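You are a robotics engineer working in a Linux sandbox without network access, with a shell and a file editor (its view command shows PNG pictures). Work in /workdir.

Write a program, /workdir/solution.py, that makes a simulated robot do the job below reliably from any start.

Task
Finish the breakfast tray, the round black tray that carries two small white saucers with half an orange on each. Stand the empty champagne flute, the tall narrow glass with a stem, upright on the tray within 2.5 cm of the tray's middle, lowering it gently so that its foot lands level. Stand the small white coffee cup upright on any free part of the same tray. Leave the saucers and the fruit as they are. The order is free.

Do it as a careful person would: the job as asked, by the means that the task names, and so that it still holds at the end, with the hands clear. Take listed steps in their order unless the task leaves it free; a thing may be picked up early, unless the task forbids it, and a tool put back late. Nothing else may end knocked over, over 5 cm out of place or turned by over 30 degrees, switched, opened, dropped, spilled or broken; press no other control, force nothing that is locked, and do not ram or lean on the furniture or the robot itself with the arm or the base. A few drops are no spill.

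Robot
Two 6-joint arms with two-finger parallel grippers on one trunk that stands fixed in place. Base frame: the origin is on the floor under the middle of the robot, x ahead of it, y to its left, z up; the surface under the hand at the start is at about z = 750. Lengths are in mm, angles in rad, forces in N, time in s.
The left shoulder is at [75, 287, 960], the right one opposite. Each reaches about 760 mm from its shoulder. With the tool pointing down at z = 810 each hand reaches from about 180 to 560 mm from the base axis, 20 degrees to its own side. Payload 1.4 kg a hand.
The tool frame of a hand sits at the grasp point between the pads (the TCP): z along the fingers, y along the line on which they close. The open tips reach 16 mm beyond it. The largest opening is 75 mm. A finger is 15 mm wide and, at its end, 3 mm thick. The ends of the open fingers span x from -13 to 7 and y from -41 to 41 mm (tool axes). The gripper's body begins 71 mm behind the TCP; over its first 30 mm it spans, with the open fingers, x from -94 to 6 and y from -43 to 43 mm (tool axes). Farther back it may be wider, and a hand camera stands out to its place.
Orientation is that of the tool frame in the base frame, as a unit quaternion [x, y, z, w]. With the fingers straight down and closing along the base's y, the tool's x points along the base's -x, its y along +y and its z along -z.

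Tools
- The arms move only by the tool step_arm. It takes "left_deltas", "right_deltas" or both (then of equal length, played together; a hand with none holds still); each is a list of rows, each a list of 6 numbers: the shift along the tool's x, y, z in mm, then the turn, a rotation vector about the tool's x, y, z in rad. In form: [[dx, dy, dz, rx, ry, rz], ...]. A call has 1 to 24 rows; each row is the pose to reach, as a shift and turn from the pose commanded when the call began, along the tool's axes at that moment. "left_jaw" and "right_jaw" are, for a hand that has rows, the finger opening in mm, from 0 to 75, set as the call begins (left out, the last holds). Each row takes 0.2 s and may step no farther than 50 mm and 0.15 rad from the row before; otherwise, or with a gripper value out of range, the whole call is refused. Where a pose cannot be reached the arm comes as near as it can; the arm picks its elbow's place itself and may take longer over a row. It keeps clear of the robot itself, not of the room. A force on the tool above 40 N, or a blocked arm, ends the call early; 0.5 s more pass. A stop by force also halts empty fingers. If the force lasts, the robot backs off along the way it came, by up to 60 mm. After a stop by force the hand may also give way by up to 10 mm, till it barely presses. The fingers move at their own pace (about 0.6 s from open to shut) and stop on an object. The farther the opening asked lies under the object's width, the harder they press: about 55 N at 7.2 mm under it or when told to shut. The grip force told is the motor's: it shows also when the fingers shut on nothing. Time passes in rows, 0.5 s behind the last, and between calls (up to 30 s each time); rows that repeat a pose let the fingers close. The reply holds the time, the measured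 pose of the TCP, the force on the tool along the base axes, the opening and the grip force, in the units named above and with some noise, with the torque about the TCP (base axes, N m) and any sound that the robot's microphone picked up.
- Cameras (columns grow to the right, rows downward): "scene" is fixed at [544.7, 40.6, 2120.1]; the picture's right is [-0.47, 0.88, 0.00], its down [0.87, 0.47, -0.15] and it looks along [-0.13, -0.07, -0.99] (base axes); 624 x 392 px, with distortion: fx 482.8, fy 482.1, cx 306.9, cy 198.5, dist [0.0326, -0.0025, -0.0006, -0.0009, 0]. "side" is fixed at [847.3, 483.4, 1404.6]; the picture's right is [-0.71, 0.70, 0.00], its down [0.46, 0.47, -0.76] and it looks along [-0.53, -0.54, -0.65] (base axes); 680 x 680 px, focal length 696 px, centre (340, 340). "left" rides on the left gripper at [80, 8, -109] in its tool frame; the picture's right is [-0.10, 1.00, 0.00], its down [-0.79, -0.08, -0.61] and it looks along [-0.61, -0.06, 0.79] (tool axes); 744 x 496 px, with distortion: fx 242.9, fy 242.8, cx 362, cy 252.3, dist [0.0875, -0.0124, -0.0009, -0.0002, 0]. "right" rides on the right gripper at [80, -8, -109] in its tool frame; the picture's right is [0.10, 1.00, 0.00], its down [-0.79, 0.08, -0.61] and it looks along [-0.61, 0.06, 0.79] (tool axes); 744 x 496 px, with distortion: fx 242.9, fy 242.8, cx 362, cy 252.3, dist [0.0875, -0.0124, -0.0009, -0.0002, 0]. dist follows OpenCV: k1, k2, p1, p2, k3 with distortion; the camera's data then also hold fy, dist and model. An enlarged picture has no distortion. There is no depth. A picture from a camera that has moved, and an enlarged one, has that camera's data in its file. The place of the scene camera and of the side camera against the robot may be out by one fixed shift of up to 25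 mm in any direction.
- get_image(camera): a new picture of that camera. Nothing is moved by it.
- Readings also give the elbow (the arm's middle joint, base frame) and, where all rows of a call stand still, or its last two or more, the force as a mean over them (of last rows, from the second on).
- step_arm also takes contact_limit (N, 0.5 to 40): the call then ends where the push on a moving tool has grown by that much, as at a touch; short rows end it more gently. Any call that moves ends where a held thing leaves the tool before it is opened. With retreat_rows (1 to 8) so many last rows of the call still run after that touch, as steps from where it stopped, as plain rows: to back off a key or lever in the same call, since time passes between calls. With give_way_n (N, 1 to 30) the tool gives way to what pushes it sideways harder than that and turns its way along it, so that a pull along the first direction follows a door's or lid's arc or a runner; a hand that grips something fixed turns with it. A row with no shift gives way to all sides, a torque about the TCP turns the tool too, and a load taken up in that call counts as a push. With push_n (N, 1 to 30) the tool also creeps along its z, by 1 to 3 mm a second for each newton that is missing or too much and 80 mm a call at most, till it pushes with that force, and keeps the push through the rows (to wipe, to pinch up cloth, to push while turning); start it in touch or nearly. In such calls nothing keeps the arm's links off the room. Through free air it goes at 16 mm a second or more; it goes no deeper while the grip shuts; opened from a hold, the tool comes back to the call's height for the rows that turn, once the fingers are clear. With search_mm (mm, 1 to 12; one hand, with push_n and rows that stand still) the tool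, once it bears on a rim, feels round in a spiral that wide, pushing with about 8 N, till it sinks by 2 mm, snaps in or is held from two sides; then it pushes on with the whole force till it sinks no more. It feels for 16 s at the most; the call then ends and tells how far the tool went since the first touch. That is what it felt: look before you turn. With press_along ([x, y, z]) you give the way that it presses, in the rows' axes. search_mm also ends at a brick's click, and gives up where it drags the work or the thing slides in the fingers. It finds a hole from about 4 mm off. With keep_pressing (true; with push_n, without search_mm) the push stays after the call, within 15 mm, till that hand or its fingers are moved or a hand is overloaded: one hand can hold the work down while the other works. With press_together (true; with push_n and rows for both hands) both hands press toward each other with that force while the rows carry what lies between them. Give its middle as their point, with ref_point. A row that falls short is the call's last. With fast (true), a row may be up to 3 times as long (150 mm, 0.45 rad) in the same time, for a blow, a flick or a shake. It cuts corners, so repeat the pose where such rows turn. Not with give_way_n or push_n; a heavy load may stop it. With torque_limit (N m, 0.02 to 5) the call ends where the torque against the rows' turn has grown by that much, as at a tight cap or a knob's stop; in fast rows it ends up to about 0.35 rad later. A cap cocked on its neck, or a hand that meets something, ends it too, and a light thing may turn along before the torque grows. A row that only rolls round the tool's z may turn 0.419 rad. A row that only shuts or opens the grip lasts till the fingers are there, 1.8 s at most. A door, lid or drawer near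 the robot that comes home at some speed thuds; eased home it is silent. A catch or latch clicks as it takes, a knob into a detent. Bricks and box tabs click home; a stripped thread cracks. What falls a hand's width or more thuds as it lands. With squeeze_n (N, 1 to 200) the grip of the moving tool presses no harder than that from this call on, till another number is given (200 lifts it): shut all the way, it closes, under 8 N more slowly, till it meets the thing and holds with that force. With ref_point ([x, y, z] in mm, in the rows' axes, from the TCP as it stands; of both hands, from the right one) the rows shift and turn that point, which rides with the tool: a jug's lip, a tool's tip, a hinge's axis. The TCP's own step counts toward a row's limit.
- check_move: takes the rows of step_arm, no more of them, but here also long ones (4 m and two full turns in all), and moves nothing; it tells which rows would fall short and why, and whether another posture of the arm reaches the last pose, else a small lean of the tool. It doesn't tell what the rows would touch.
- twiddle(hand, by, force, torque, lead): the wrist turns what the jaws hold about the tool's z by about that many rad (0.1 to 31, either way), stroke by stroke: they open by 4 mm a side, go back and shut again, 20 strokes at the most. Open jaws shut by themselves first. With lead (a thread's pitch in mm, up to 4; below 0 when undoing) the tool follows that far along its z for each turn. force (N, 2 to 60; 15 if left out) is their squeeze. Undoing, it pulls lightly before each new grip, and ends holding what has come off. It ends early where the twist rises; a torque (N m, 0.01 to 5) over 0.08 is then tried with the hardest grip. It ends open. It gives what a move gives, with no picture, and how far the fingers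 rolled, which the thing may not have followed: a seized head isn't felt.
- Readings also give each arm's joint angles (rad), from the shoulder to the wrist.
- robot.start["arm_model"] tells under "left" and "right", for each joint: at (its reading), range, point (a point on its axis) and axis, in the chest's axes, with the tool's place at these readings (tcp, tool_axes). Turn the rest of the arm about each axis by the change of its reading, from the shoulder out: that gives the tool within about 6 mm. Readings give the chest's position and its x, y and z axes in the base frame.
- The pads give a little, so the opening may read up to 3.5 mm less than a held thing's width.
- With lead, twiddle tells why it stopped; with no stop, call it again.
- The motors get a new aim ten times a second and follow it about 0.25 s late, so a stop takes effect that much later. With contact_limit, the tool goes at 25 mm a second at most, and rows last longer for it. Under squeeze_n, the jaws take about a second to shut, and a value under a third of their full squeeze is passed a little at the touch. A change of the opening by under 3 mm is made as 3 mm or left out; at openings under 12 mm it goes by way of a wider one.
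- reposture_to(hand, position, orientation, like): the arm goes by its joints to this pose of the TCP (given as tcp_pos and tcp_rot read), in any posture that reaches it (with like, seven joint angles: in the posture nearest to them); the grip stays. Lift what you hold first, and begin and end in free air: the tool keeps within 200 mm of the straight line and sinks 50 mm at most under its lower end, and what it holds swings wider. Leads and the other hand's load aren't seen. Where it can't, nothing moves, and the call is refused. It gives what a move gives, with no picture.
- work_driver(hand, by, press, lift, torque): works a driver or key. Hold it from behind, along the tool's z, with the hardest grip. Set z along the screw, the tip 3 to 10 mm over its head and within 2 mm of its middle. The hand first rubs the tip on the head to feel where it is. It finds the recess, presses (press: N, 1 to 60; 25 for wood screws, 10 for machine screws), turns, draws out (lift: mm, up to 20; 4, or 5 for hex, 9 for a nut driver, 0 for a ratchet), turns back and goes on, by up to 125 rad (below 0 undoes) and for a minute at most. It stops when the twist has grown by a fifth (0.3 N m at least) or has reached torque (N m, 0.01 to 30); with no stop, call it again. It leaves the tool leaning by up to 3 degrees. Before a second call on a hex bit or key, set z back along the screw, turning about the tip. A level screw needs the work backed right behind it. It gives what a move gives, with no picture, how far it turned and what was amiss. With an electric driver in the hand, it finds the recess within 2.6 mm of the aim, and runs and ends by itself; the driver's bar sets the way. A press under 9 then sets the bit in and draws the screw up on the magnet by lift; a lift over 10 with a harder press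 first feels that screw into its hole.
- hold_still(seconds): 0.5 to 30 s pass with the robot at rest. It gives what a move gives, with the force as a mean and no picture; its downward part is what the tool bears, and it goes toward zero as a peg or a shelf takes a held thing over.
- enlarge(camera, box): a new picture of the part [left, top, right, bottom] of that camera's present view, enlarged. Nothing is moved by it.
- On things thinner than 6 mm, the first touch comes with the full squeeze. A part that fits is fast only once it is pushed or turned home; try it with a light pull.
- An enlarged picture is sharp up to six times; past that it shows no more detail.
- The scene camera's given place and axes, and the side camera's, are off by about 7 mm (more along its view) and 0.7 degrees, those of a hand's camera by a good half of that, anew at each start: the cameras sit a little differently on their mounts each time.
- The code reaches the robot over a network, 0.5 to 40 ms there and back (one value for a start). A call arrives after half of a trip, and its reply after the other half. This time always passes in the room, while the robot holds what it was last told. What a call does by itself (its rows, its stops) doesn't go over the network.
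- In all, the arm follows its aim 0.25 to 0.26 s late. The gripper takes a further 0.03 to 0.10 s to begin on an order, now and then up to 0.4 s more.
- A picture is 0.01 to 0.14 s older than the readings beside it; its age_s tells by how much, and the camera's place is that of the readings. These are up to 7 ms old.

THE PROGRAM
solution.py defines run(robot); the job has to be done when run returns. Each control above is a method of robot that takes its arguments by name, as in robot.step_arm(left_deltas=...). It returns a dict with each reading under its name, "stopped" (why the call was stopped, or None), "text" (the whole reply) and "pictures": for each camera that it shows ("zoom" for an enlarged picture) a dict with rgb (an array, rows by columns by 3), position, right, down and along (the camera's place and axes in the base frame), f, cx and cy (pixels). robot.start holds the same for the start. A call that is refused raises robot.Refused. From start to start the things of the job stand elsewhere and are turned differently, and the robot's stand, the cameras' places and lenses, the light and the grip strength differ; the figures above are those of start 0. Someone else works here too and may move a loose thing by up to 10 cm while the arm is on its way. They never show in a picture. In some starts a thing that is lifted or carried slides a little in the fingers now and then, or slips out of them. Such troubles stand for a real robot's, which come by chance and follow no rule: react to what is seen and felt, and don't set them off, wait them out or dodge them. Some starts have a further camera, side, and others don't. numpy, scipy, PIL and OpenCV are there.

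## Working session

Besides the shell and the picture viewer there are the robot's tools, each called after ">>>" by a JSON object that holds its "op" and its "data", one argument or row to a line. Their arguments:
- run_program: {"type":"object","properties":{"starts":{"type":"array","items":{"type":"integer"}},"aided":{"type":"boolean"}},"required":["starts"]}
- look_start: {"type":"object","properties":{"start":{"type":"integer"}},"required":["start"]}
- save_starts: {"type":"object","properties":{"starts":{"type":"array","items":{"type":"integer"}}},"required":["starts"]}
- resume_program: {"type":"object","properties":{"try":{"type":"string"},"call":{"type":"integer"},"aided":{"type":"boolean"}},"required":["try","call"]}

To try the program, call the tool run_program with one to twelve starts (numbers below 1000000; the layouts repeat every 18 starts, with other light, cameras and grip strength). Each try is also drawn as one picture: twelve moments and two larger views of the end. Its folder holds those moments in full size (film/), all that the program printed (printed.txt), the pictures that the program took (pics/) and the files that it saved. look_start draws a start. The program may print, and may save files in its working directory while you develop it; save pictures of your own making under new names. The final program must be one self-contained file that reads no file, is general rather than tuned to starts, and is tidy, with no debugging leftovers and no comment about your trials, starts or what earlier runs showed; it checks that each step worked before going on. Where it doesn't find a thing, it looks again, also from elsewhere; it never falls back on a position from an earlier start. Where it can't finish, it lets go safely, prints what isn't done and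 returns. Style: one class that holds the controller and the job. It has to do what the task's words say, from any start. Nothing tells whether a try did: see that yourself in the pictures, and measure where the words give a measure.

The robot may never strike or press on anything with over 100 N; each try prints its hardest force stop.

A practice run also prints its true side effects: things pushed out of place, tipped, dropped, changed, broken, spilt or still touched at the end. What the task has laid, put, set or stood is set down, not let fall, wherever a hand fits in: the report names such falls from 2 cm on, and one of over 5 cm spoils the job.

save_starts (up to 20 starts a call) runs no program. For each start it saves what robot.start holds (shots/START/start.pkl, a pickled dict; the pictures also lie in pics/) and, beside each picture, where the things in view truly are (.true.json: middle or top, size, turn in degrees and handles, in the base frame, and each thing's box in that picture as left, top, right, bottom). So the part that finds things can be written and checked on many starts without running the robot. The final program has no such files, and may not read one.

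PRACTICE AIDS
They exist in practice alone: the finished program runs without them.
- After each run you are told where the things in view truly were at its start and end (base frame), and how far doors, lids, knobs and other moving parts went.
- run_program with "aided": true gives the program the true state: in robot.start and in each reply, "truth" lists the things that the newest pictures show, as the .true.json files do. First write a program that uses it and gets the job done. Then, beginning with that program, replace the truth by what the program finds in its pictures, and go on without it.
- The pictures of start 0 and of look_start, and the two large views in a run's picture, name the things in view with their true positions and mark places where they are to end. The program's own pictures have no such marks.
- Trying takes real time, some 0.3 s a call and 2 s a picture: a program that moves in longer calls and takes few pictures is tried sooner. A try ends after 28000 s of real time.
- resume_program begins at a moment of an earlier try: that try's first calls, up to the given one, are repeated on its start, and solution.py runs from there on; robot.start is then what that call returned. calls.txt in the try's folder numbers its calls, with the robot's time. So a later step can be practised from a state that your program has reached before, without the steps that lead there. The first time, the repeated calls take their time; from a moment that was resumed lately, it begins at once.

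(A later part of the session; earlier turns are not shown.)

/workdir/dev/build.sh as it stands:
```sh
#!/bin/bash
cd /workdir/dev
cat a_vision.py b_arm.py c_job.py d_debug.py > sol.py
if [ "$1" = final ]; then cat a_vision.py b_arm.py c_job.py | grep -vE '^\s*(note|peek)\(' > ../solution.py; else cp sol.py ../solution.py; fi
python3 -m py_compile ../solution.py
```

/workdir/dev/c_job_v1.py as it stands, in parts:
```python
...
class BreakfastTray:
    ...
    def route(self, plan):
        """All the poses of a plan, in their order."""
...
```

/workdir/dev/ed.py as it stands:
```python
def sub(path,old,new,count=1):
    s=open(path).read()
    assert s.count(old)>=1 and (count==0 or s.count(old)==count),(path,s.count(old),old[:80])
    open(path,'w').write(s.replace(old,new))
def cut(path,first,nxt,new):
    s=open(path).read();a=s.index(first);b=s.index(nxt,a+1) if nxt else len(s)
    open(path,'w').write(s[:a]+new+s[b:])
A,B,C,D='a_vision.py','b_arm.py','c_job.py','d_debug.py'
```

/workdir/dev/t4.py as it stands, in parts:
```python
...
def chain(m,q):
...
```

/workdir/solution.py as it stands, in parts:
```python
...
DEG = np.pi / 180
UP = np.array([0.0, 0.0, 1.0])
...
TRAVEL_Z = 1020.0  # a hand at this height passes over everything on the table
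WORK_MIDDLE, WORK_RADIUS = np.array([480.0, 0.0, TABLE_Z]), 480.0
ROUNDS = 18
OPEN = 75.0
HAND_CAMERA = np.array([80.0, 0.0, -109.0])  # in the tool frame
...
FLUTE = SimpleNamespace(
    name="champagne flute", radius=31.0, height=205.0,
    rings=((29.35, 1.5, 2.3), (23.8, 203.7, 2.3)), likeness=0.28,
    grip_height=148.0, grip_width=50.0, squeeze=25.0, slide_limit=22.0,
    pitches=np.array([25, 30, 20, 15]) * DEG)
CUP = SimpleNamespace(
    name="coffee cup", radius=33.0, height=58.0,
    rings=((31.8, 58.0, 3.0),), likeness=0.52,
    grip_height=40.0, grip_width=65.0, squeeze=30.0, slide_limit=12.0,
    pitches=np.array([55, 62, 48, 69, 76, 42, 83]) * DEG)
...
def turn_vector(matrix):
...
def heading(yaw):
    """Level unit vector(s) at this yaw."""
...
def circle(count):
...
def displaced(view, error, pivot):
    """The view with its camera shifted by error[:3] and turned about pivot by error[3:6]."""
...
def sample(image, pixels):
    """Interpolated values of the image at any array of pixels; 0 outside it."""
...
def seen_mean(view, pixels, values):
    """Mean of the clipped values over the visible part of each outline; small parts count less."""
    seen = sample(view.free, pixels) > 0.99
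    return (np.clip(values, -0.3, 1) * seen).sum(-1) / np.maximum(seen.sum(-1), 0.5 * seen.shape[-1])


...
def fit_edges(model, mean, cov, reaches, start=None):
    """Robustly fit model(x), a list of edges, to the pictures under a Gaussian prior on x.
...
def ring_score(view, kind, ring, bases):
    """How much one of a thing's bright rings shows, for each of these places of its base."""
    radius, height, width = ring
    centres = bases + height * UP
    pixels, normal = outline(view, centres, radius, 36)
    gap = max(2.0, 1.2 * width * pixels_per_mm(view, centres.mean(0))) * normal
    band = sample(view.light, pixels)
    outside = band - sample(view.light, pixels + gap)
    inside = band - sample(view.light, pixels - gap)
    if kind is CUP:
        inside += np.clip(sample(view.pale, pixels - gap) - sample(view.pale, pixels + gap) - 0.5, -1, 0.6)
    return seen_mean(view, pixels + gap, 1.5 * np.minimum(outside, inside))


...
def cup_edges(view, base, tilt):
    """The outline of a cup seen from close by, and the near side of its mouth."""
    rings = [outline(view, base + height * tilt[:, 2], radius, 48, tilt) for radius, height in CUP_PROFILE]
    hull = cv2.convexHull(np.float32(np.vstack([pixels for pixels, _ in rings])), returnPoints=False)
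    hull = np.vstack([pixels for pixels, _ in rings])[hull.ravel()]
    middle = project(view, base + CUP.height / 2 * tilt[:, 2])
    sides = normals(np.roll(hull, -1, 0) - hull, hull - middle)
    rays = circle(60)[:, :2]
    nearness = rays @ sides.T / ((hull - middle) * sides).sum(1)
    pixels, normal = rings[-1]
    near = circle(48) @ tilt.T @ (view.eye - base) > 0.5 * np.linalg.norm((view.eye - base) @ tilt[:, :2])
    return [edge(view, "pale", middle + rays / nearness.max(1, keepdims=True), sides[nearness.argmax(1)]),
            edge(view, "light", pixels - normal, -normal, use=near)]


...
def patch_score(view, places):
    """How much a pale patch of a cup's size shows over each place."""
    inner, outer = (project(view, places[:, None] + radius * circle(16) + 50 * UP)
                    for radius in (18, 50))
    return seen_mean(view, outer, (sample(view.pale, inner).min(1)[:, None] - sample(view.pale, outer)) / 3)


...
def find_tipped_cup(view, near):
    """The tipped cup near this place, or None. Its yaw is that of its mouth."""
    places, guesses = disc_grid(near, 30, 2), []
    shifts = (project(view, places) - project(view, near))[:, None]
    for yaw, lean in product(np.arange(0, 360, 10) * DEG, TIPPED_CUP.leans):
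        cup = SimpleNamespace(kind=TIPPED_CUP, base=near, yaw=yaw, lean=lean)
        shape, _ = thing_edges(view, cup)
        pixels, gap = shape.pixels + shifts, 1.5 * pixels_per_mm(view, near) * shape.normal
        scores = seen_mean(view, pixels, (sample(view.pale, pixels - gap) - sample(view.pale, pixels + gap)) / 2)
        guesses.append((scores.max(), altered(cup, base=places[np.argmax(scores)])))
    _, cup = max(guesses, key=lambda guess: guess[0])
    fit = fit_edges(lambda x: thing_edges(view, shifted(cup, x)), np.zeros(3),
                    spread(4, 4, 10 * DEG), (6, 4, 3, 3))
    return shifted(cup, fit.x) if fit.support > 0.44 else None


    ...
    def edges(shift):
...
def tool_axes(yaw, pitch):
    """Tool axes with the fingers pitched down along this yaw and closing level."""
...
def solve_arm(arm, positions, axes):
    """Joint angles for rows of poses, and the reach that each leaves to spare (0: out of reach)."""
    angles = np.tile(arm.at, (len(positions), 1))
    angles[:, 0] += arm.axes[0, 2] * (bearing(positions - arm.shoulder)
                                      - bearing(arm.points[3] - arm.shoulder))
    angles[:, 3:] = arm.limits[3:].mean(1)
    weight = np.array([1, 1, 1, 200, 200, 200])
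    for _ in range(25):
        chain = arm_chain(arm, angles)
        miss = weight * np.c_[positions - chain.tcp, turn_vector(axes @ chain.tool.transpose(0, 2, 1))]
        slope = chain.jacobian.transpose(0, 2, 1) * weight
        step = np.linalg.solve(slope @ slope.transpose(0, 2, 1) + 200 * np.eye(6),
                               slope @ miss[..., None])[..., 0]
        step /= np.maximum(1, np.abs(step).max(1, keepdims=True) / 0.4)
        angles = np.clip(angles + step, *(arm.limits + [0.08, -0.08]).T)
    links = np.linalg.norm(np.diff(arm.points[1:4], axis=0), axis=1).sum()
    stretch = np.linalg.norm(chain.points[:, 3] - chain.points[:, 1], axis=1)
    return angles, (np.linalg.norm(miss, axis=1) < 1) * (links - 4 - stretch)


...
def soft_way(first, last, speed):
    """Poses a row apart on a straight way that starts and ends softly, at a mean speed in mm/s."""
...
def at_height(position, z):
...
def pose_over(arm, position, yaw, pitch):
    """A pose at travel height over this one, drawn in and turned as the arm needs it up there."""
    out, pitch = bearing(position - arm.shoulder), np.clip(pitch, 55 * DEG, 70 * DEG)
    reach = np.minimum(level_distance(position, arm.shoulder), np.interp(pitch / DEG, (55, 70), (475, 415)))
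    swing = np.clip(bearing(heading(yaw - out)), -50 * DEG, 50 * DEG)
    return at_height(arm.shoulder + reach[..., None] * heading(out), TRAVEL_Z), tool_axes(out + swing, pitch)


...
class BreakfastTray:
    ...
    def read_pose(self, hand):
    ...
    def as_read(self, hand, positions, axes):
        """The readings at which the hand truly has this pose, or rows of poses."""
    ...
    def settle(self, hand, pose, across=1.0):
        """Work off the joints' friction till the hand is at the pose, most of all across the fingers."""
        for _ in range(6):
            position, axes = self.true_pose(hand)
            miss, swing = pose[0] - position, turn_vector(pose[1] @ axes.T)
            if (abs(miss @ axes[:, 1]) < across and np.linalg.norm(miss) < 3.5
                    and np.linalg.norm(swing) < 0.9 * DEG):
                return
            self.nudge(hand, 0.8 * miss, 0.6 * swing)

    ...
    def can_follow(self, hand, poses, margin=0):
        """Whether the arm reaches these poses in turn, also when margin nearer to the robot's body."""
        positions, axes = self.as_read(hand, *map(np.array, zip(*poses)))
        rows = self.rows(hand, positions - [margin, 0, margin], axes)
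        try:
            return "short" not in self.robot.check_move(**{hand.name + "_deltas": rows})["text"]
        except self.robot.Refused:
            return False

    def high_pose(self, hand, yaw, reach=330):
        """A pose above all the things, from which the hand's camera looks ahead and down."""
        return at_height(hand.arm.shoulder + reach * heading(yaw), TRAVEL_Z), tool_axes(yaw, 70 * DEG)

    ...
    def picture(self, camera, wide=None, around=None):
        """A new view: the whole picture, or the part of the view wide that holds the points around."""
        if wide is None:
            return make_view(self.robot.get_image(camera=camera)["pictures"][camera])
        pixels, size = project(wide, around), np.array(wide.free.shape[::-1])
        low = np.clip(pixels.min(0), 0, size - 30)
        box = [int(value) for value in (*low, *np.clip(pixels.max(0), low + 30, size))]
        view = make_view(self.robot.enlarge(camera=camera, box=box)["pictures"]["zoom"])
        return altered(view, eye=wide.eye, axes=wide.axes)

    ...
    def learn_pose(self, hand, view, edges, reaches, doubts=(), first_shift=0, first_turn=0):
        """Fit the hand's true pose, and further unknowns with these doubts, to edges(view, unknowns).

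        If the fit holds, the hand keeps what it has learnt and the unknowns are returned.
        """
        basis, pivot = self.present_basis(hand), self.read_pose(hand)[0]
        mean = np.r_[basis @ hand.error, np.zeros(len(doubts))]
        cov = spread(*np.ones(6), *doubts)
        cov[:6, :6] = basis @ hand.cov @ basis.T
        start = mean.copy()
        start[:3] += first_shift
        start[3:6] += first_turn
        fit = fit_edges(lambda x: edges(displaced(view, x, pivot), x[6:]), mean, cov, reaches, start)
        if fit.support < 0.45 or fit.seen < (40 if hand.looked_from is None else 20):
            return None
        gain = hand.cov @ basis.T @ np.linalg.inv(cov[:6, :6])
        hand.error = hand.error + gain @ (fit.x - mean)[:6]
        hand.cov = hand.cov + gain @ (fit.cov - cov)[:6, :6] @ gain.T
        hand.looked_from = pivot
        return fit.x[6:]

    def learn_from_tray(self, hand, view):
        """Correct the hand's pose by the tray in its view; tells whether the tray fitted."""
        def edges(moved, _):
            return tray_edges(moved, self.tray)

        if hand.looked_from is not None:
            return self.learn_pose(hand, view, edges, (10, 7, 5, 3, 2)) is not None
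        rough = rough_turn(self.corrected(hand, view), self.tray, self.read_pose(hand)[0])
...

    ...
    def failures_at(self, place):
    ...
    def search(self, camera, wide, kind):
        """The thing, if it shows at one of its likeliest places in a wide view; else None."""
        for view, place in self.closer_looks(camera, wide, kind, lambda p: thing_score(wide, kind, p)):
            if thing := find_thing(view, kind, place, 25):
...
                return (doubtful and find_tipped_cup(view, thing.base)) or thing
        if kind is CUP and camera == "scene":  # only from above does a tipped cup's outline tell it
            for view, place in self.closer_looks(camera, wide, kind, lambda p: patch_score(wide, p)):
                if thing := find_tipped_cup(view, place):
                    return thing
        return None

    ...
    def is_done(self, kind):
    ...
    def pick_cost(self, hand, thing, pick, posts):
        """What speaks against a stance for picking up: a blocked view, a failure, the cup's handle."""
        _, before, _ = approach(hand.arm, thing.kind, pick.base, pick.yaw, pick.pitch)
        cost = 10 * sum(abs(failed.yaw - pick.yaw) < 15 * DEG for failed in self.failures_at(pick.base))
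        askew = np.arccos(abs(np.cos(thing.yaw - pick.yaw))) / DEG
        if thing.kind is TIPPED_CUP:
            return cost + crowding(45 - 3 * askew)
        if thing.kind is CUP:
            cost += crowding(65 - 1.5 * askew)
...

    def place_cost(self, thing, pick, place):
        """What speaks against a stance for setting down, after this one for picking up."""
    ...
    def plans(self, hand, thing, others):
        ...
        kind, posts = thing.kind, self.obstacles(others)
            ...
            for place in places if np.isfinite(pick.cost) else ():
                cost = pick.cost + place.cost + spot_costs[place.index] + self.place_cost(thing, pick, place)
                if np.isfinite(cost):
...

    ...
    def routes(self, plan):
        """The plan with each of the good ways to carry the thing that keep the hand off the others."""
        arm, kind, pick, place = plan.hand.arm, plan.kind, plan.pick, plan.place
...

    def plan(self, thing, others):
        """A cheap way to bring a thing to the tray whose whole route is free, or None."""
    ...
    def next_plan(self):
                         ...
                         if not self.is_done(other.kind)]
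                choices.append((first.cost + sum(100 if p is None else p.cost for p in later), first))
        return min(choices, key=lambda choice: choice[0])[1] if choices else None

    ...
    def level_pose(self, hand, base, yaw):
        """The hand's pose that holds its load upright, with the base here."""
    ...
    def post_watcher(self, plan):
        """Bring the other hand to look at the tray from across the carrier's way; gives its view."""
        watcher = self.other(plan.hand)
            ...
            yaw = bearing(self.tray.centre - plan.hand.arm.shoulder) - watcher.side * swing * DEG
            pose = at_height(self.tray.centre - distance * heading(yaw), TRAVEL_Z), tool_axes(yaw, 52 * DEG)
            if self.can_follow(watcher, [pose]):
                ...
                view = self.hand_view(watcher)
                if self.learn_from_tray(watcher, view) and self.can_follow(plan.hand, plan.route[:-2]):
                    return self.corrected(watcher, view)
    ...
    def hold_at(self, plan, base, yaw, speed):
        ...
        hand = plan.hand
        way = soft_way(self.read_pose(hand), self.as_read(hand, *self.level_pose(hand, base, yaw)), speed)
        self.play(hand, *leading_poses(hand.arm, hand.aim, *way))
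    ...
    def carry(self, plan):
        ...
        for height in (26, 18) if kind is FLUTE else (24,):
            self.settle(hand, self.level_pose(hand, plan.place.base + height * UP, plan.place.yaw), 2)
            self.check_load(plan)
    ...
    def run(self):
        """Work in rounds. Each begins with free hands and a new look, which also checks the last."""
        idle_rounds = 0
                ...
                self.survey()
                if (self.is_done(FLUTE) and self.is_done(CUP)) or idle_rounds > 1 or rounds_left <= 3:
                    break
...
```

```bash
cd /workdir/dev; cat > /tmp/e.py <<'EOF'
from ed import *
import re
def rs(f,old,new):
    s=open(f).read();p=r'\s+'.join(map(re.escape,old.split()));m=re.findall(p,s);assert len(m)==1,(len(m),old)
    open(f,'w').write(re.sub(p,lambda _:new,s))
rs(A,'return (np.clip(values, -0.3, 1) * seen).sum(-1) / np.maximum(seen.sum(-1), 0.5 * seen.shape[-1])',
'''count = np.maximum(seen.sum(-1), 0.5 * seen.shape[-1])
    return (np.clip(values, -0.3, 1) * seen).sum(-1) / count''')
rs(A,'return seen_mean(view, dark, np.minimum(sample(view.light, white) - sample(view.light, dark), sample(view.cool, white) - sample(view.cool, fruit)) / 2)',
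'''lighter = sample(view.light, white) - sample(view.light, dark)
    cooler = sample(view.cool, white) - sample(view.cool, fruit)
    return seen_mean(view, dark, np.minimum(lighter, cooler) / 2)''')
rs(A,'inside += np.clip(sample(view.pale, pixels - gap) - sample(view.pale, pixels + gap) - 0.5, -1, 0.6)',
'''paler = sample(view.pale, pixels - gap) - sample(view.pale, pixels + gap)
        inside += np.clip(paler - 0.5, -1, 0.6)''')
rs(A,'''hull = cv2.convexHull(np.float32(np.vstack([pixels for pixels, _ in rings])), returnPoints=False)
 hull = np.vstack([pixels for pixels, _ in rings])[hull.ravel()]''',
'''points = np.vstack([pixels for pixels, _ in rings])
    hull = points[cv2.convexHull(np.float32(points), returnPoints=False).ravel()]''')
rs(A,'near = circle(48) @ tilt.T @ (view.eye - base) > 0.5 * np.linalg.norm((view.eye - base) @ tilt[:, :2])',
'''to_eye = (view.eye - base) @ tilt
    near = circle(48) @ to_eye > 0.5 * np.linalg.norm(to_eye[:2])''')
rs(A,'return seen_mean(view, outer, (sample(view.pale, inner).min(1)[:, None] - sample(view.pale, outer)) / 3)',
'''paler = sample(view.pale, inner).min(1)[:, None] - sample(view.pale, outer)
    return seen_mean(view, outer, paler / 3)''')
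rs(A,'scores = seen_mean(view, pixels, (sample(view.pale, pixels - gap) - sample(view.pale, pixels + gap)) / 2)',
'''paler = sample(view.pale, pixels - gap) - sample(view.pale, pixels + gap)
        scores = seen_mean(view, pixels, paler / 2)''')
rs(B,'miss = weight * np.c_[positions - chain.tcp, turn_vector(axes @ chain.tool.transpose(0, 2, 1))]',
'''swing = turn_vector(axes @ chain.tool.transpose(0, 2, 1))
        miss = weight * np.c_[positions - chain.tcp, swing]''')
rs(B,'return at_height(arm.shoulder + reach[..., None] * heading(out), TRAVEL_Z), tool_axes(out + swing, pitch)',
'''return (at_height(arm.shoulder + reach[..., None] * heading(out), TRAVEL_Z),
            tool_axes(out + swing, pitch))''')
rs(C,"Work off the joints' friction till the hand is at the pose, most of all across the fingers.","Work off friction till the hand is at the pose, most of all across the fingers.")
rs(C,"Whether the arm reaches these poses in turn, also when margin nearer to the robot's body.","Whether the arm reaches these poses in turn, each moved by margin toward the body.")
rs(C,'return at_height(hand.arm.shoulder + reach * heading(yaw), TRAVEL_Z), tool_axes(yaw, 70 * DEG)',
'''return (at_height(hand.arm.shoulder + reach * heading(yaw), TRAVEL_Z),
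                tool_axes(yaw, 70 * DEG))''')
rs(C,"A new view: the whole picture, or the part of the view wide that holds the points around.","A new view: the whole picture, or the part of a wide view around some points.")
rs(C,"Fit the hand's true pose, and further unknowns with these doubts, to edges(view, unknowns).","Fit the hand's true pose, and unknowns with these doubts, to edges(view, unknowns).")
rs(C,'fit = fit_edges(lambda x: edges(displaced(view, x, pivot), x[6:]), mean, cov, reaches, start)',
'''fit = fit_edges(lambda x: edges(displaced(view, x, pivot), x[6:]),
                        mean, cov, reaches, start)''')
rs(C,'return self.learn_pose(hand, view, edges, (14, 14, 10, 7, 5, 3, 2), first_turn=rough) is not None',
'return self.learn_pose(hand, view, edges, (14, 14, *reaches), first_turn=rough) is not None')
rs(C,'if hand.looked_from is not None: return self.learn_pose(hand, view, edges, (10, 7, 5, 3, 2)) is not None',
'''reaches = (10, 7, 5, 3, 2)
        if hand.looked_from is not None:
            return self.learn_pose(hand, view, edges, reaches) is not None''')
rs(C,'doubtful = kind is CUP and thing.faint and len(self.failures_at(thing.base)) in (2, 3)',
'''failures = len(self.failures_at(thing.base))
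                doubtful = kind is CUP and thing.faint and failures in (2, 3)''')
rs(C,"What speaks against a stance for picking up: a blocked view, a failure, the cup's handle.","What speaks against a stance for picking up: a blocked view, a failure, a handle.")
rs(C,'cost = pick.cost + place.cost + spot_costs[place.index] + self.place_cost(thing, pick, place)',
'''cost = (pick.cost + place.cost + spot_costs[place.index]
                        + self.place_cost(thing, pick, place))''')
rs(C,"The plan with each of the good ways to carry the thing that keep the hand off the others.","The plan with each good way to carry the thing that keeps the hand off the others.")
rs(C,'choices.append((first.cost + sum(100 if p is None else p.cost for p in later), first))',
'''cost = first.cost + sum(100 if plan is None else plan.cost for plan in later)
                choices.append((cost, first))''')
rs(C,"Bring the other hand to look at the tray from across the carrier's way; gives its view.","Bring the other hand to look at the tray across the carrier's way; gives its view.")
rs(C,'pose = at_height(self.tray.centre - distance * heading(yaw), TRAVEL_Z), tool_axes(yaw, 52 * DEG)',
'''pose = (at_height(self.tray.centre - distance * heading(yaw), TRAVEL_Z),
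                    tool_axes(yaw, 52 * DEG))''')
rs(C,'if self.learn_from_tray(watcher, view) and self.can_follow(plan.hand, plan.route[:-2]):',
'''sees_tray = self.learn_from_tray(watcher, view)
                if sees_tray and self.can_follow(plan.hand, plan.route[:-2]):''')
rs(C,'way = soft_way(self.read_pose(hand), self.as_read(hand, *self.level_pose(hand, base, yaw)), speed)',
'''goal = self.as_read(hand, *self.level_pose(hand, base, yaw))
        way = soft_way(self.read_pose(hand), goal, speed)''')
rs(C,'self.settle(hand, self.level_pose(hand, plan.place.base + height * UP, plan.place.yaw), 2)',
'''pose = self.level_pose(hand, plan.place.base + height * UP, plan.place.yaw)
            self.settle(hand, pose, 2)''')
rs(C,"Work in rounds. Each begins with free hands and a new look, which also checks the last.","Work in rounds. Each begins with free hands and a new look, which checks the last.")
rs(C,'if (self.is_done(FLUTE) and self.is_done(CUP)) or idle_rounds > 1 or rounds_left <= 3:',
'''finished = self.is_done(FLUTE) and self.is_done(CUP)
                if finished or idle_rounds > 1 or rounds_left <= CLEARING_ROUNDS:''')
sub(A,'ROUNDS = 18\n','ROUNDS, CLEARING_ROUNDS = 18, 3  # the last rounds only let go and withdraw\n')
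EOF
python3 - < /tmp/e.py; ./build.sh final; awk 'length>100{print FNR": "length}' ../solution.py; sed -n '/def free_hands/,$p' ../solution.py
```

```text
    def free_hands(self):
        """Stand down what is still held on the nearest free ground, let go and withdraw."""
        for hand in self.hands:
            if hand.load is not None and self.opening(hand) > hand.load.kind.grip_width - 15:
                base, axes = self.load_pose(hand)
                spot = self.free_spot(hand.load.kind, base, hand.load.posts)
                spot[2] = max(base[2], spot[2] + 4)
                with suppress(RuntimeError):
                    self.settle(hand, self.level_pose(hand, spot, bearing(axes[:, 0])), 3)
                with suppress(RuntimeError):
                    self.lower(hand)
            self.let_go(hand)
        for hand in sorted(self.hands, key=lambda hand: -hand.aim[0][2]):
            self.park(hand)

    # ------------------------------------------------------------ the job

    def do_next(self):
        """Take on one of the things that are left; tells whether there was a way to."""
        for hand in self.hands:
            if hand.looked_from is None:
                self.calibrate(hand)
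                self.park(hand)
        plan = self.next_plan()
        if plan is not None:
            self.bring(plan)
        return plan is not None

    def run(self):
        """Work in rounds. Each begins with free hands and a new look, which checks the last."""
        idle_rounds = 0
        for rounds_left in range(ROUNDS, 0, -1):
            try:
                self.things = {}
                self.free_hands()
                self.survey()
                finished = self.is_done(FLUTE) and self.is_done(CUP)
                if finished or idle_rounds > 1 or rounds_left <= CLEARING_ROUNDS:
                    break
                idle_rounds = 0 if self.do_next() else idle_rounds + 1
            except (RuntimeError, ValueError, self.robot.Refused) as trouble:
                print(f"Setback: {trouble}.")
        for kind in (FLUTE, CUP):
            print(f"Done: the {kind.name} stands in its place on the tray." if self.is_done(kind)
                  else f"Not done: the {kind.name} does not stand in its place on the tray.")


def run(robot):
    BreakfastTray(robot).run()
```

>>> {"op": "run_program", "data": {
  "starts": [400,401,402,403,404,405,406,407,408,409,410,411]
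}}

```text
start 400: the program ran to its end; ended at 276 s after 701 calls; force stops 0; side effects: none; picture: runs/026_start400/film.png
truly, at the start (base frame, mm): champagne flute middle [389.0, -207.0, 852.0], turned -18.0 degrees; round tray middle [480.0, 100.0, 762.0], turned 180.0 degrees; coffee cup middle [235.0, -26.0, 779.0], turned -75.0 degrees; orange half middle [480.0, 205.0, 774.0], turned 180.0 degrees; saucer middle [480.0, 205.0, 756.0], turned 180.0 degrees; orange half middle [480.0, -5.0, 774.0], turned 180.0 degrees; saucer middle [480.0, -5.0, 756.0], turned 180.0 degrees
truly, at the end (base frame, mm): champagne flute middle [485.0, 99.0, 856.0], turned -10.0 degrees; round tray middle [480.0, 100.0, 762.0], turned 180.0 degrees; coffee cup middle [376.0, 89.0, 783.0], turned 165.0 degrees; orange half middle [480.0, 205.0, 774.0], turned 180.0 degrees; saucer middle [480.0, 205.0, 756.0], turned 180.0 degrees
Setback: stopped in row 4 (right hand): the held thing left the tool; the commanded pose is now the measured one.
Setback: the coffee cup has slid in the fingers.
Done: the champagne flute stands in its place on the tray.
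Done: the coffee cup stands in its place on the tray.

start 401: the program ran to its end; ended at 159 s after 160 calls; force stops 0; side effects: none; picture: runs/026_start401/film.png
truly, at the start (base frame, mm): champagne flute middle [579.0, -162.0, 852.0], turned -158.0 degrees; round tray middle [530.0, 100.0, 762.0], turned 180.0 degrees; coffee cup middle [416.0, -214.0, 779.0], turned -151.0 degrees; orange half middle [530.0, 205.0, 774.0], turned 180.0 degrees; saucer middle [530.0, 205.0, 756.0], turned 180.0 degrees; orange half middle [530.0, -5.0, 774.0], turned 180.0 degrees; saucer middle [530.0, -5.0, 756.0], turned 180.0 degrees
truly, at the end (base frame, mm): champagne flute middle [536.0, 104.0, 856.0], turned -133.0 degrees; round tray middle [530.0, 100.0, 762.0], turned 180.0 degrees; coffee cup middle [427.0, 102.0, 783.0], turned -128.0 degrees; orange half middle [530.0, 205.0, 774.0], turned 180.0 degrees; saucer middle [530.0, 205.0, 756.0], turned 180.0 degrees
Done: the champagne flute stands in its place on the tray.
Done: the coffee cup stands in its place on the tray.

start 402: the program ran to its end; ended at 153 s after 213 calls; force stops 0; side effects: none; picture: runs/026_start402/film.png
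truly, at the start (base frame, mm): champagne flute middle [454.0, -235.0, 852.0], turned -36.0 degrees; round tray middle [530.0, 50.0, 762.0], turned 180.0 degrees; coffee cup middle [293.0, -225.0, 779.0], turned -161.0 degrees; orange half middle [530.0, -55.0, 774.0], turned 180.0 degrees; orange half middle [530.0, 155.0, 774.0], turned 180.0 degrees; saucer middle [530.0, -55.0, 756.0], turned 180.0 degrees; saucer middle [530.0, 155.0, 756.0], turned 180.0 degrees
truly, at the end (base frame, mm): champagne flute middle [534.0, 50.0, 856.0], turned -20.0 degrees; round tray middle [530.0, 50.0, 762.0], turned 180.0 degrees; coffee cup middle [424.0, 35.0, 783.0], turned 160.0 degrees
Done: the champagne flute stands in its place on the tray.
Done: the coffee cup stands in its place on the tray.

start 403: the program ran to its end; ended at 178 s after 177 calls; force stops 0; side effects: none; picture: runs/026_start403/film.png
truly, at the start (base frame, mm): champagne flute middle [525.0, -214.0, 852.0], turned -83.0 degrees; round tray middle [530.0, 100.0, 762.0], turned 180.0 degrees; coffee cup middle [355.0, -173.0, 779.0], turned 155.0 degrees; orange half middle [530.0, -5.0, 774.0], turned 180.0 degrees; saucer middle [530.0, -5.0, 756.0], turned 180.0 degrees; orange half middle [530.0, 205.0, 774.0], turned 180.0 degrees; saucer middle [530.0, 205.0, 756.0], turned 180.0 degrees
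truly, at the end (base frame, mm): champagne flute middle [537.0, 98.0, 856.0], turned -53.0 degrees; round tray middle [530.0, 100.0, 762.0], turned 180.0 degrees; coffee cup middle [422.0, 81.0, 783.0], turned -166.0 degrees; orange half middle [530.0, 205.0, 774.0], turned 180.0 degrees
Setback: the coffee cup is not where it was seen.
Done: the champagne flute stands in its place on the tray.
Done: the coffee cup stands in its place on the tray.

start 404: the program ran to its end; ended at 189 s after 216 calls; force stops 0; side effects: none; picture: runs/026_start404/film.png
truly, at the start (base frame, mm): champagne flute middle [617.0, -267.0, 852.0], turned 177.0 degrees; round tray middle [580.0, 50.0, 762.0], turned 180.0 degrees; coffee cup middle [455.0, -256.0, 779.0], turned 139.0 degrees; orange half middle [580.0, -55.0, 774.0], turned 180.0 degrees; saucer middle [580.0, -55.0, 756.0], turned 180.0 degrees; orange half middle [580.0, 155.0, 774.0], turned 180.0 degrees; saucer middle [580.0, 155.0, 756.0], turned 180.0 degrees
truly, at the end (base frame, mm): champagne flute middle [588.0, 50.0, 856.0], turned -161.0 degrees; round tray middle [580.0, 50.0, 762.0], turned 180.0 degrees; coffee cup middle [472.0, 35.0, 783.0], turned -174.0 degrees
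Setback: the coffee cup is not where it was seen.
Done: the champagne flute stands in its place on the tray.
Done: the coffee cup stands in its place on the tray.

start 405: the program ran to its end; ended at 144 s after 150 calls; force stops 0; side effects: none; picture: runs/026_start405/film.png
truly, at the start (base frame, mm): champagne flute middle [398.0, -185.0, 852.0], turned -16.0 degrees; round tray middle [530.0, 100.0, 762.0], turned 180.0 degrees; coffee cup middle [349.0, -100.0, 779.0], turned 180.0 degrees; orange half middle [530.0, 205.0, 774.0], turned 180.0 degrees; orange half middle [530.0, -5.0, 774.0], turned 180.0 degrees; saucer middle [530.0, 205.0, 756.0], turned 180.0 degrees; saucer middle [530.0, -5.0, 756.0], turned 180.0 degrees
truly, at the end (base frame, mm): champagne flute middle [533.0, 102.0, 856.0], turned -14.0 degrees; round tray middle [530.0, 100.0, 762.0], turned 180.0 degrees; coffee cup middle [422.0, 84.0, 783.0], turned -178.0 degrees
Done: the champagne flute stands in its place on the tray.
Done: the coffee cup stands in its place on the tray.

start 406: the program ran to its end; ended at 185 s after 192 calls; force stops 0; side effects: none; picture: runs/026_start406/film.png
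truly, at the start (base frame, mm): champagne flute middle [593.0, -133.0, 852.0], turned -48.0 degrees; round tray middle [530.0, 100.0, 762.0], turned 180.0 degrees; coffee cup middle [378.0, -202.0, 779.0], turned 47.0 degrees; orange half middle [530.0, -5.0, 774.0], turned 180.0 degrees; saucer middle [530.0, -5.0, 756.0], turned 180.0 degrees; orange half middle [530.0, 205.0, 774.0], turned 180.0 degrees; saucer middle [530.0, 205.0, 756.0], turned 180.0 degrees
truly, at the end (base frame, mm): champagne flute middle [535.0, 102.0, 856.0], turned -24.0 degrees; round tray middle [530.0, 100.0, 762.0], turned 180.0 degrees; coffee cup middle [440.0, 111.0, 783.0], turned 36.0 degrees; orange half middle [530.0, 205.0, 774.0], turned 180.0 degrees; saucer middle [530.0, 205.0, 756.0], turned 180.0 degrees
Setback: the coffee cup is not where it was seen.
Done: the champagne flute stands in its place on the tray.
Done: the coffee cup stands in its place on the tray.

start 407: the program ran to its end; ended at 159 s after 157 calls; force stops 0; side effects: none; picture: runs/026_start407/film.png
truly, at the start (base frame, mm): champagne flute middle [683.0, -214.0, 852.0], turned -126.0 degrees; round tray middle [580.0, 50.0, 762.0], turned 180.0 degrees; coffee cup middle [349.0, -181.0, 779.0], turned -103.0 degrees; orange half middle [580.0, -55.0, 774.0], turned 180.0 degrees; orange half middle [580.0, 155.0, 774.0], turned 180.0 degrees; saucer middle [580.0, -55.0, 756.0], turned 180.0 degrees; saucer middle [580.0, 155.0, 756.0], turned 180.0 degrees
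truly, at the end (base frame, mm): champagne flute middle [587.0, 52.0, 856.0], turned -99.0 degrees; round tray middle [580.0, 50.0, 762.0], turned 180.0 degrees; coffee cup middle [476.0, 51.0, 783.0], turned -138.0 degrees
Done: the champagne flute stands in its place on the tray.
Done: the coffee cup stands in its place on the tray.

start 408: the program ran to its end; ended at 173 s after 225 calls; force stops 0; side effects: none; picture: runs/026_start408/film.png
truly, at the start (base frame, mm): champagne flute middle [600.0, -123.0, 852.0], turned 178.0 degrees; round tray middle [580.0, 150.0, 762.0], turned 180.0 degrees; coffee cup middle [450.0, -140.0, 779.0], turned -164.0 degrees; orange half middle [580.0, 45.0, 774.0], turned 180.0 degrees; saucer middle [580.0, 45.0, 756.0], turned 180.0 degrees; orange half middle [580.0, 255.0, 774.0], turned 180.0 degrees; saucer middle [580.0, 255.0, 756.0], turned 180.0 degrees
truly, at the end (base frame, mm): champagne flute middle [583.0, 152.0, 856.0], turned -169.0 degrees; round tray middle [580.0, 150.0, 762.0], turned 180.0 degrees; coffee cup middle [476.0, 151.0, 783.0], turned -129.0 degrees
Done: the champagne flute stands in its place on the tray.
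Done: the coffee cup stands in its place on the tray.

start 409: the program ran to its end; ended at 151 s after 151 calls; force stops 0; side effects: none; picture: runs/026_start409/film.png
truly, at the start (base frame, mm): champagne flute middle [602.0, -168.0, 852.0], turned 100.0 degrees; round tray middle [530.0, 100.0, 762.0], turned 180.0 degrees; coffee cup middle [434.0, -179.0, 779.0], turned 178.0 degrees; orange half middle [530.0, -5.0, 774.0], turned 180.0 degrees; orange half middle [530.0, 205.0, 774.0], turned 180.0 degrees; saucer middle [530.0, -5.0, 756.0], turned 180.0 degrees; saucer middle [530.0, 205.0, 756.0], turned 180.0 degrees
truly, at the end (base frame, mm): champagne flute middle [534.0, 104.0, 856.0], turned 127.0 degrees; round tray middle [530.0, 100.0, 762.0], turned 180.0 degrees; coffee cup middle [425.0, 97.0, 783.0], turned -130.0 degrees
Done: the champagne flute stands in its place on the tray.
Done: the coffee cup stands in its place on the tray.

start 410: the program ran to its end; ended at 156 s after 158 calls; force stops 0; side effects: none; picture: runs/026_start410/film.png
truly, at the start (base frame, mm): champagne flute middle [492.0, -225.0, 852.0], turned 135.0 degrees; round tray middle [580.0, 50.0, 762.0], turned 180.0 degrees; coffee cup middle [375.0, -242.0, 779.0], turned 129.0 degrees; orange half middle [580.0, 155.0, 774.0], turned 180.0 degrees; saucer middle [580.0, 155.0, 756.0], turned 180.0 degrees; orange half middle [580.0, -55.0, 774.0], turned 180.0 degrees; saucer middle [580.0, -55.0, 756.0], turned 180.0 degrees
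truly, at the end (base frame, mm): champagne flute middle [590.0, 50.0, 856.0], turned -170.0 degrees; round tray middle [580.0, 50.0, 762.0], turned 180.0 degrees; coffee cup middle [472.0, 37.0, 783.0], turned -178.0 degrees
Done: the champagne flute stands in its place on the tray.
Done: the coffee cup stands in its place on the tray.

start 411: the program ran to its end; ended at 178 s after 177 calls; force stops 0; side effects: none; picture: runs/026_start411/film.png
truly, at the start (base frame, mm): champagne flute middle [497.0, -132.0, 852.0], turned 122.0 degrees; round tray middle [480.0, 100.0, 762.0], turned 180.0 degrees; coffee cup middle [302.0, -198.0, 779.0], turned -115.0 degrees; orange half middle [480.0, -5.0, 774.0], turned 180.0 degrees; saucer middle [480.0, -5.0, 756.0], turned 180.0 degrees; orange half middle [480.0, 205.0, 774.0], turned 180.0 degrees; saucer middle [480.0, 205.0, 756.0], turned 180.0 degrees
truly, at the end (base frame, mm): champagne flute middle [483.0, 101.0, 856.0], turned 144.0 degrees; round tray middle [480.0, 100.0, 762.0], turned 180.0 degrees; coffee cup middle [378.0, 79.0, 783.0], turned -128.0 degrees; orange half middle [480.0, 205.0, 774.0], turned 180.0 degrees; saucer middle [480.0, 205.0, 756.0], turned 180.0 degrees
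Setback: the coffee cup is not where it was seen.
Done: the champagne flute stands in its place on the tray.
Done: the coffee cup stands in its place on the tray.
```

>>> {"op": "run_program", "data": {
  "starts": [412,413,414,415,416,417,50001,61234,123457,345679,777778,999983]
}}

```text
start 412: the program ran to its end; ended at 164 s after 182 calls; force stops 0; side effects: none; picture: runs/027_start412/film.png
truly, at the start (base frame, mm): champagne flute middle [506.0, -260.0, 852.0], turned 154.0 degrees; round tray middle [530.0, 50.0, 762.0], turned 180.0 degrees; coffee cup middle [303.0, -232.0, 779.0], turned 23.0 degrees; orange half middle [530.0, 155.0, 774.0], turned 180.0 degrees; orange half middle [530.0, -55.0, 774.0], turned 180.0 degrees; saucer middle [530.0, 155.0, 756.0], turned 180.0 degrees; saucer middle [530.0, -55.0, 756.0], turned 180.0 degrees
truly, at the end (base frame, mm): champagne flute middle [539.0, 53.0, 856.0], turned -175.0 degrees; round tray middle [530.0, 50.0, 762.0], turned 180.0 degrees; coffee cup middle [437.0, 59.0, 783.0], turned 41.0 degrees
Done: the champagne flute stands in its place on the tray.
Done: the coffee cup stands in its place on the tray.

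start 413: the program ran to its end; ended at 183 s after 294 calls; force stops 0; side effects: none; picture: runs/027_start413/film.png
truly, at the start (base frame, mm): champagne flute middle [517.0, -238.0, 852.0], turned 1.0 degrees; round tray middle [480.0, 50.0, 762.0], turned 180.0 degrees; coffee cup middle [245.0, -255.0, 779.0], turned 165.0 degrees; orange half middle [480.0, -55.0, 774.0], turned 180.0 degrees; orange half middle [480.0, 155.0, 774.0], turned 180.0 degrees; saucer middle [480.0, -55.0, 756.0], turned 180.0 degrees; saucer middle [480.0, 155.0, 756.0], turned 180.0 degrees
truly, at the end (base frame, mm): champagne flute middle [486.0, 52.0, 856.0], turned 33.0 degrees; round tray middle [480.0, 50.0, 762.0], turned 180.0 degrees; coffee cup middle [372.0, 46.0, 783.0], turned -144.0 degrees
Setback: the coffee cup is not where it was seen.
Done: the champagne flute stands in its place on the tray.
Done: the coffee cup stands in its place on the tray.

start 414: the program ran to its end; ended at 175 s after 201 calls; force stops 0; side effects: none; picture: runs/027_start414/film.png
truly, at the start (base frame, mm): champagne flute middle [421.0, -202.0, 852.0], turned -179.0 degrees; round tray middle [480.0, 50.0, 762.0], turned 180.0 degrees; coffee cup middle [282.0, -207.0, 779.0], turned -138.0 degrees; orange half middle [480.0, 155.0, 774.0], turned 180.0 degrees; saucer middle [480.0, 155.0, 756.0], turned 180.0 degrees; orange half middle [480.0, -55.0, 774.0], turned 180.0 degrees; saucer middle [480.0, -55.0, 756.0], turned 180.0 degrees
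truly, at the end (base frame, mm): champagne flute middle [487.0, 50.0, 856.0], turned -166.0 degrees; round tray middle [480.0, 50.0, 762.0], turned 180.0 degrees; coffee cup middle [373.0, 49.0, 783.0], turned -144.0 degrees
Setback: the coffee cup is not where it was seen.
Done: the champagne flute stands in its place on the tray.
Done: the coffee cup stands in its place on the tray.

start 415: the program ran to its end; ended at 163 s after 160 calls; force stops 0; side effects: none; picture: runs/027_start415/film.png
truly, at the start (base frame, mm): champagne flute middle [444.0, -128.0, 852.0], turned -136.0 degrees; round tray middle [480.0, 150.0, 762.0], turned 180.0 degrees; coffee cup middle [336.0, -140.0, 779.0], turned -95.0 degrees; orange half middle [480.0, 45.0, 774.0], turned 180.0 degrees; orange half middle [480.0, 255.0, 774.0], turned 180.0 degrees; saucer middle [480.0, 45.0, 756.0], turned 180.0 degrees; saucer middle [480.0, 255.0, 756.0], turned 180.0 degrees
truly, at the end (base frame, mm): champagne flute middle [481.0, 150.0, 856.0], turned -133.0 degrees; round tray middle [480.0, 150.0, 762.0], turned 180.0 degrees; coffee cup middle [375.0, 146.0, 783.0], turned -131.0 degrees; orange half middle [480.0, 255.0, 774.0], turned 180.0 degrees; saucer middle [480.0, 255.0, 756.0], turned 180.0 degrees
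Done: the champagne flute stands in its place on the tray.
Done: the coffee cup stands in its place on the tray.

start 416: the program ran to its end; ended at 211 s after 216 calls; force stops 0; side effects: none; picture: runs/027_start416/film.png
truly, at the start (base frame, mm): champagne flute middle [589.0, -154.0, 852.0], turned 140.0 degrees; round tray middle [530.0, 100.0, 762.0], turned 180.0 degrees; coffee cup middle [339.0, -198.0, 779.0], turned 153.0 degrees; orange half middle [530.0, 205.0, 774.0], turned 180.0 degrees; saucer middle [530.0, 205.0, 756.0], turned 180.0 degrees; orange half middle [530.0, -5.0, 774.0], turned 180.0 degrees; saucer middle [530.0, -5.0, 756.0], turned 180.0 degrees
truly, at the end (base frame, mm): champagne flute middle [535.0, 103.0, 856.0], turned 163.0 degrees; round tray middle [530.0, 100.0, 762.0], turned 180.0 degrees; coffee cup middle [426.0, 85.0, 783.0], turned -166.0 degrees; orange half middle [530.0, 205.0, 774.0], turned 180.0 degrees
Setback: the coffee cup has slid in the fingers.
Done: the champagne flute stands in its place on the tray.
Done: the coffee cup stands in its place on the tray.

start 417: the program ran to its end; ended at 174 s after 337 calls; force stops 0; side effects: none; picture: runs/027_start417/film.png
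truly, at the start (base frame, mm): champagne flute middle [449.0, -163.0, 852.0], turned -155.0 degrees; round tray middle [480.0, 100.0, 762.0], turned 180.0 degrees; coffee cup middle [255.0, -172.0, 779.0], turned -41.0 degrees; orange half middle [480.0, -5.0, 774.0], turned 180.0 degrees; saucer middle [480.0, -5.0, 756.0], turned 180.0 degrees; orange half middle [480.0, 205.0, 774.0], turned 180.0 degrees; saucer middle [480.0, 205.0, 756.0], turned 180.0 degrees
truly, at the end (base frame, mm): champagne flute middle [488.0, 105.0, 856.0], turned -132.0 degrees; round tray middle [480.0, 100.0, 762.0], turned 180.0 degrees; coffee cup middle [373.0, 90.0, 783.0], turned 121.0 degrees; orange half middle [480.0, 205.0, 774.0], turned 180.0 degrees; saucer middle [480.0, 205.0, 756.0], turned 180.0 degrees
Done: the champagne flute stands in its place on the tray.
Done: the coffee cup stands in its place on the tray.

start 50001: the program ran to its end; ended at 156 s after 157 calls; force stops 0; side effects: none; picture: runs/027_start50001/film.png
truly, at the start (base frame, mm): champagne flute middle [497.0, -132.0, 852.0], turned 122.0 degrees; round tray middle [480.0, 100.0, 762.0], turned 180.0 degrees; coffee cup middle [302.0, -198.0, 779.0], turned -115.0 degrees; orange half middle [480.0, -5.0, 774.0], turned 180.0 degrees; saucer middle [480.0, -5.0, 756.0], turned 180.0 degrees; orange half middle [480.0, 205.0, 774.0], turned 180.0 degrees; saucer middle [480.0, 205.0, 756.0], turned 180.0 degrees
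truly, at the end (base frame, mm): champagne flute middle [485.0, 105.0, 856.0], turned 146.0 degrees; round tray middle [480.0, 100.0, 762.0], turned 180.0 degrees; coffee cup middle [375.0, 100.0, 783.0], turned -137.0 degrees; orange half middle [480.0, 205.0, 774.0], turned 180.0 degrees; saucer middle [480.0, 205.0, 756.0], turned 180.0 degrees
Done: the champagne flute stands in its place on the tray.
Done: the coffee cup stands in its place on the tray.

start 61234: the program ran to its end; ended at 157 s after 179 calls; force stops 0; side effects: none; picture: runs/027_start61234/film.png
truly, at the start (base frame, mm): champagne flute middle [506.0, -260.0, 852.0], turned 154.0 degrees; round tray middle [530.0, 50.0, 762.0], turned 180.0 degrees; coffee cup middle [303.0, -232.0, 779.0], turned 23.0 degrees; orange half middle [530.0, 155.0, 774.0], turned 180.0 degrees; orange half middle [530.0, -55.0, 774.0], turned 180.0 degrees; saucer middle [530.0, 155.0, 756.0], turned 180.0 degrees; saucer middle [530.0, -55.0, 756.0], turned 180.0 degrees
truly, at the end (base frame, mm): champagne flute middle [537.0, 50.0, 856.0], turned -174.0 degrees; round tray middle [530.0, 50.0, 762.0], turned 180.0 degrees; coffee cup middle [437.0, 58.0, 783.0], turned 42.0 degrees
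Done: the champagne flute stands in its place on the tray.
Done: the coffee cup stands in its place on the tray.

start 123457: the program ran to its end; ended at 347 s after 348 calls; force stops 0; side effects: none; picture: runs/027_start123457/film.png
truly, at the start (base frame, mm): champagne flute middle [602.0, -168.0, 852.0], turned 100.0 degrees; round tray middle [530.0, 100.0, 762.0], turned 180.0 degrees; coffee cup middle [434.0, -179.0, 779.0], turned 178.0 degrees; orange half middle [530.0, -5.0, 774.0], turned 180.0 degrees; saucer middle [530.0, -5.0, 756.0], turned 180.0 degrees; orange half middle [530.0, 205.0, 774.0], turned 180.0 degrees; saucer middle [530.0, 205.0, 756.0], turned 180.0 degrees
truly, at the end (base frame, mm): champagne flute middle [541.0, 102.0, 856.0], turned 109.0 degrees; round tray middle [530.0, 100.0, 762.0], turned 180.0 degrees; coffee cup middle [423.0, 99.0, 783.0], turned -148.0 degrees
Setback: the champagne flute has slid in the fingers.
Setback: the champagne flute has slid in the fingers.
Setback: the coffee cup has slid in the fingers.
Done: the champagne flute stands in its place on the tray.
Done: the coffee cup stands in its place on the tray.

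start 345679: the program ran to its end; ended at 155 s after 154 calls; force stops 0; side effects: none; picture: runs/027_start345679/film.png
truly, at the start (base frame, mm): champagne flute middle [525.0, -214.0, 852.0], turned -83.0 degrees; round tray middle [530.0, 100.0, 762.0], turned 180.0 degrees; coffee cup middle [355.0, -173.0, 779.0], turned 155.0 degrees; orange half middle [530.0, -5.0, 774.0], turned 180.0 degrees; saucer middle [530.0, -5.0, 756.0], turned 180.0 degrees; orange half middle [530.0, 205.0, 774.0], turned 180.0 degrees; saucer middle [530.0, 205.0, 756.0], turned 180.0 degrees
truly, at the end (base frame, mm): champagne flute middle [534.0, 101.0, 856.0], turned -53.0 degrees; round tray middle [530.0, 100.0, 762.0], turned 180.0 degrees; coffee cup middle [422.0, 88.0, 783.0], turned 171.0 degrees; orange half middle [530.0, 205.0, 774.0], turned 180.0 degrees; saucer middle [530.0, 205.0, 756.0], turned 180.0 degrees
Done: the champagne flute stands in its place on the tray.
Done: the coffee cup stands in its place on the tray.

start 777778: the program ran to its end; ended at 234 s after 264 calls; force stops 0; side effects: none; picture: runs/027_start777778/film.png
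truly, at the start (base frame, mm): champagne flute middle [506.0, -260.0, 852.0], turned 154.0 degrees; round tray middle [530.0, 50.0, 762.0], turned 180.0 degrees; coffee cup middle [303.0, -232.0, 779.0], turned 23.0 degrees; orange half middle [530.0, 155.0, 774.0], turned 180.0 degrees; saucer middle [530.0, 155.0, 756.0], turned 180.0 degrees; orange half middle [530.0, -55.0, 774.0], turned 180.0 degrees; saucer middle [530.0, -55.0, 756.0], turned 180.0 degrees
truly, at the end (base frame, mm): champagne flute middle [537.0, 52.0, 856.0], turned 176.0 degrees; round tray middle [530.0, 50.0, 762.0], turned 180.0 degrees; coffee cup middle [438.0, 60.0, 783.0], turned 51.0 degrees
Setback: the coffee cup is not where it was seen.
Setback: the coffee cup has slid in the fingers.
Done: the champagne flute stands in its place on the tray.
Done: the coffee cup stands in its place on the tray.

start 999983: the program ran to its end; ended at 368 s after 381 calls; force stops 0; side effects: none; picture: runs/027_start999983/film.png
truly, at the start (base frame, mm): champagne flute middle [683.0, -214.0, 852.0], turned -126.0 degrees; round tray middle [580.0, 50.0, 762.0], turned 180.0 degrees; coffee cup middle [349.0, -181.0, 779.0], turned -103.0 degrees; orange half middle [580.0, -55.0, 774.0], turned 180.0 degrees; orange half middle [580.0, 155.0, 774.0], turned 180.0 degrees; saucer middle [580.0, -55.0, 756.0], turned 180.0 degrees; saucer middle [580.0, 155.0, 756.0], turned 180.0 degrees
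truly, at the end (base frame, mm): champagne flute middle [588.0, 52.0, 856.0], turned -95.0 degrees; round tray middle [580.0, 50.0, 762.0], turned 180.0 degrees; coffee cup middle [473.0, 50.0, 783.0], turned -144.0 degrees
Setback: the coffee cup has slid in the fingers.
Setback: the coffee cup is not where it was seen.
Setback: the coffee cup has slid in the fingers.
Done: the champagne flute stands in its place on the tray.
Done: the coffee cup stands in its place on the tray.
```

```bash
cd /workdir; cp solution.py dev/v3/solution_final.py; for p in "left the tool" "has slid" "not where" "Not done"; do echo "$p: tries $(grep -l "$p" runs/02[67]_*/printed.txt | wc -l), events $(cat runs/02[67]_*/printed.txt | grep -c "$p")"; done; python3 - <<'EOF'
import cv2,glob,numpy as np
T=[]
for d in sorted(glob.glob('/workdir/runs/02[67]_*')):
    im=cv2.imread(d+'/film.png')[600:1000,:640]
    g=(im[...,1]>200)&(im[...,2]<70)&(im[...,0]<110);y,x=np.nonzero(g)
    cx,cy=(x.min()+6,int(np.median(y))) if len(x) else (320,200)
    p=cv2.copyMakeBorder(im,120,120,120,120,cv2.BORDER_CONSTANT)[cy:cy+240,cx:cx+240].copy()
    cv2.putText(p,d.split('start')[1],(4,18),0,0.6,(255,255,255),2);T.append(p)
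cv2.imwrite('/tmp/ends.png',np.vstack([np.hstack(T[i:i+6]) for i in range(0,24,6)]))
EOF
```

```text
left the tool: tries 1, events 1
has slid: tries 5, events 8
not where: tries 8, events 8
Not done: tries 0, events 0
```

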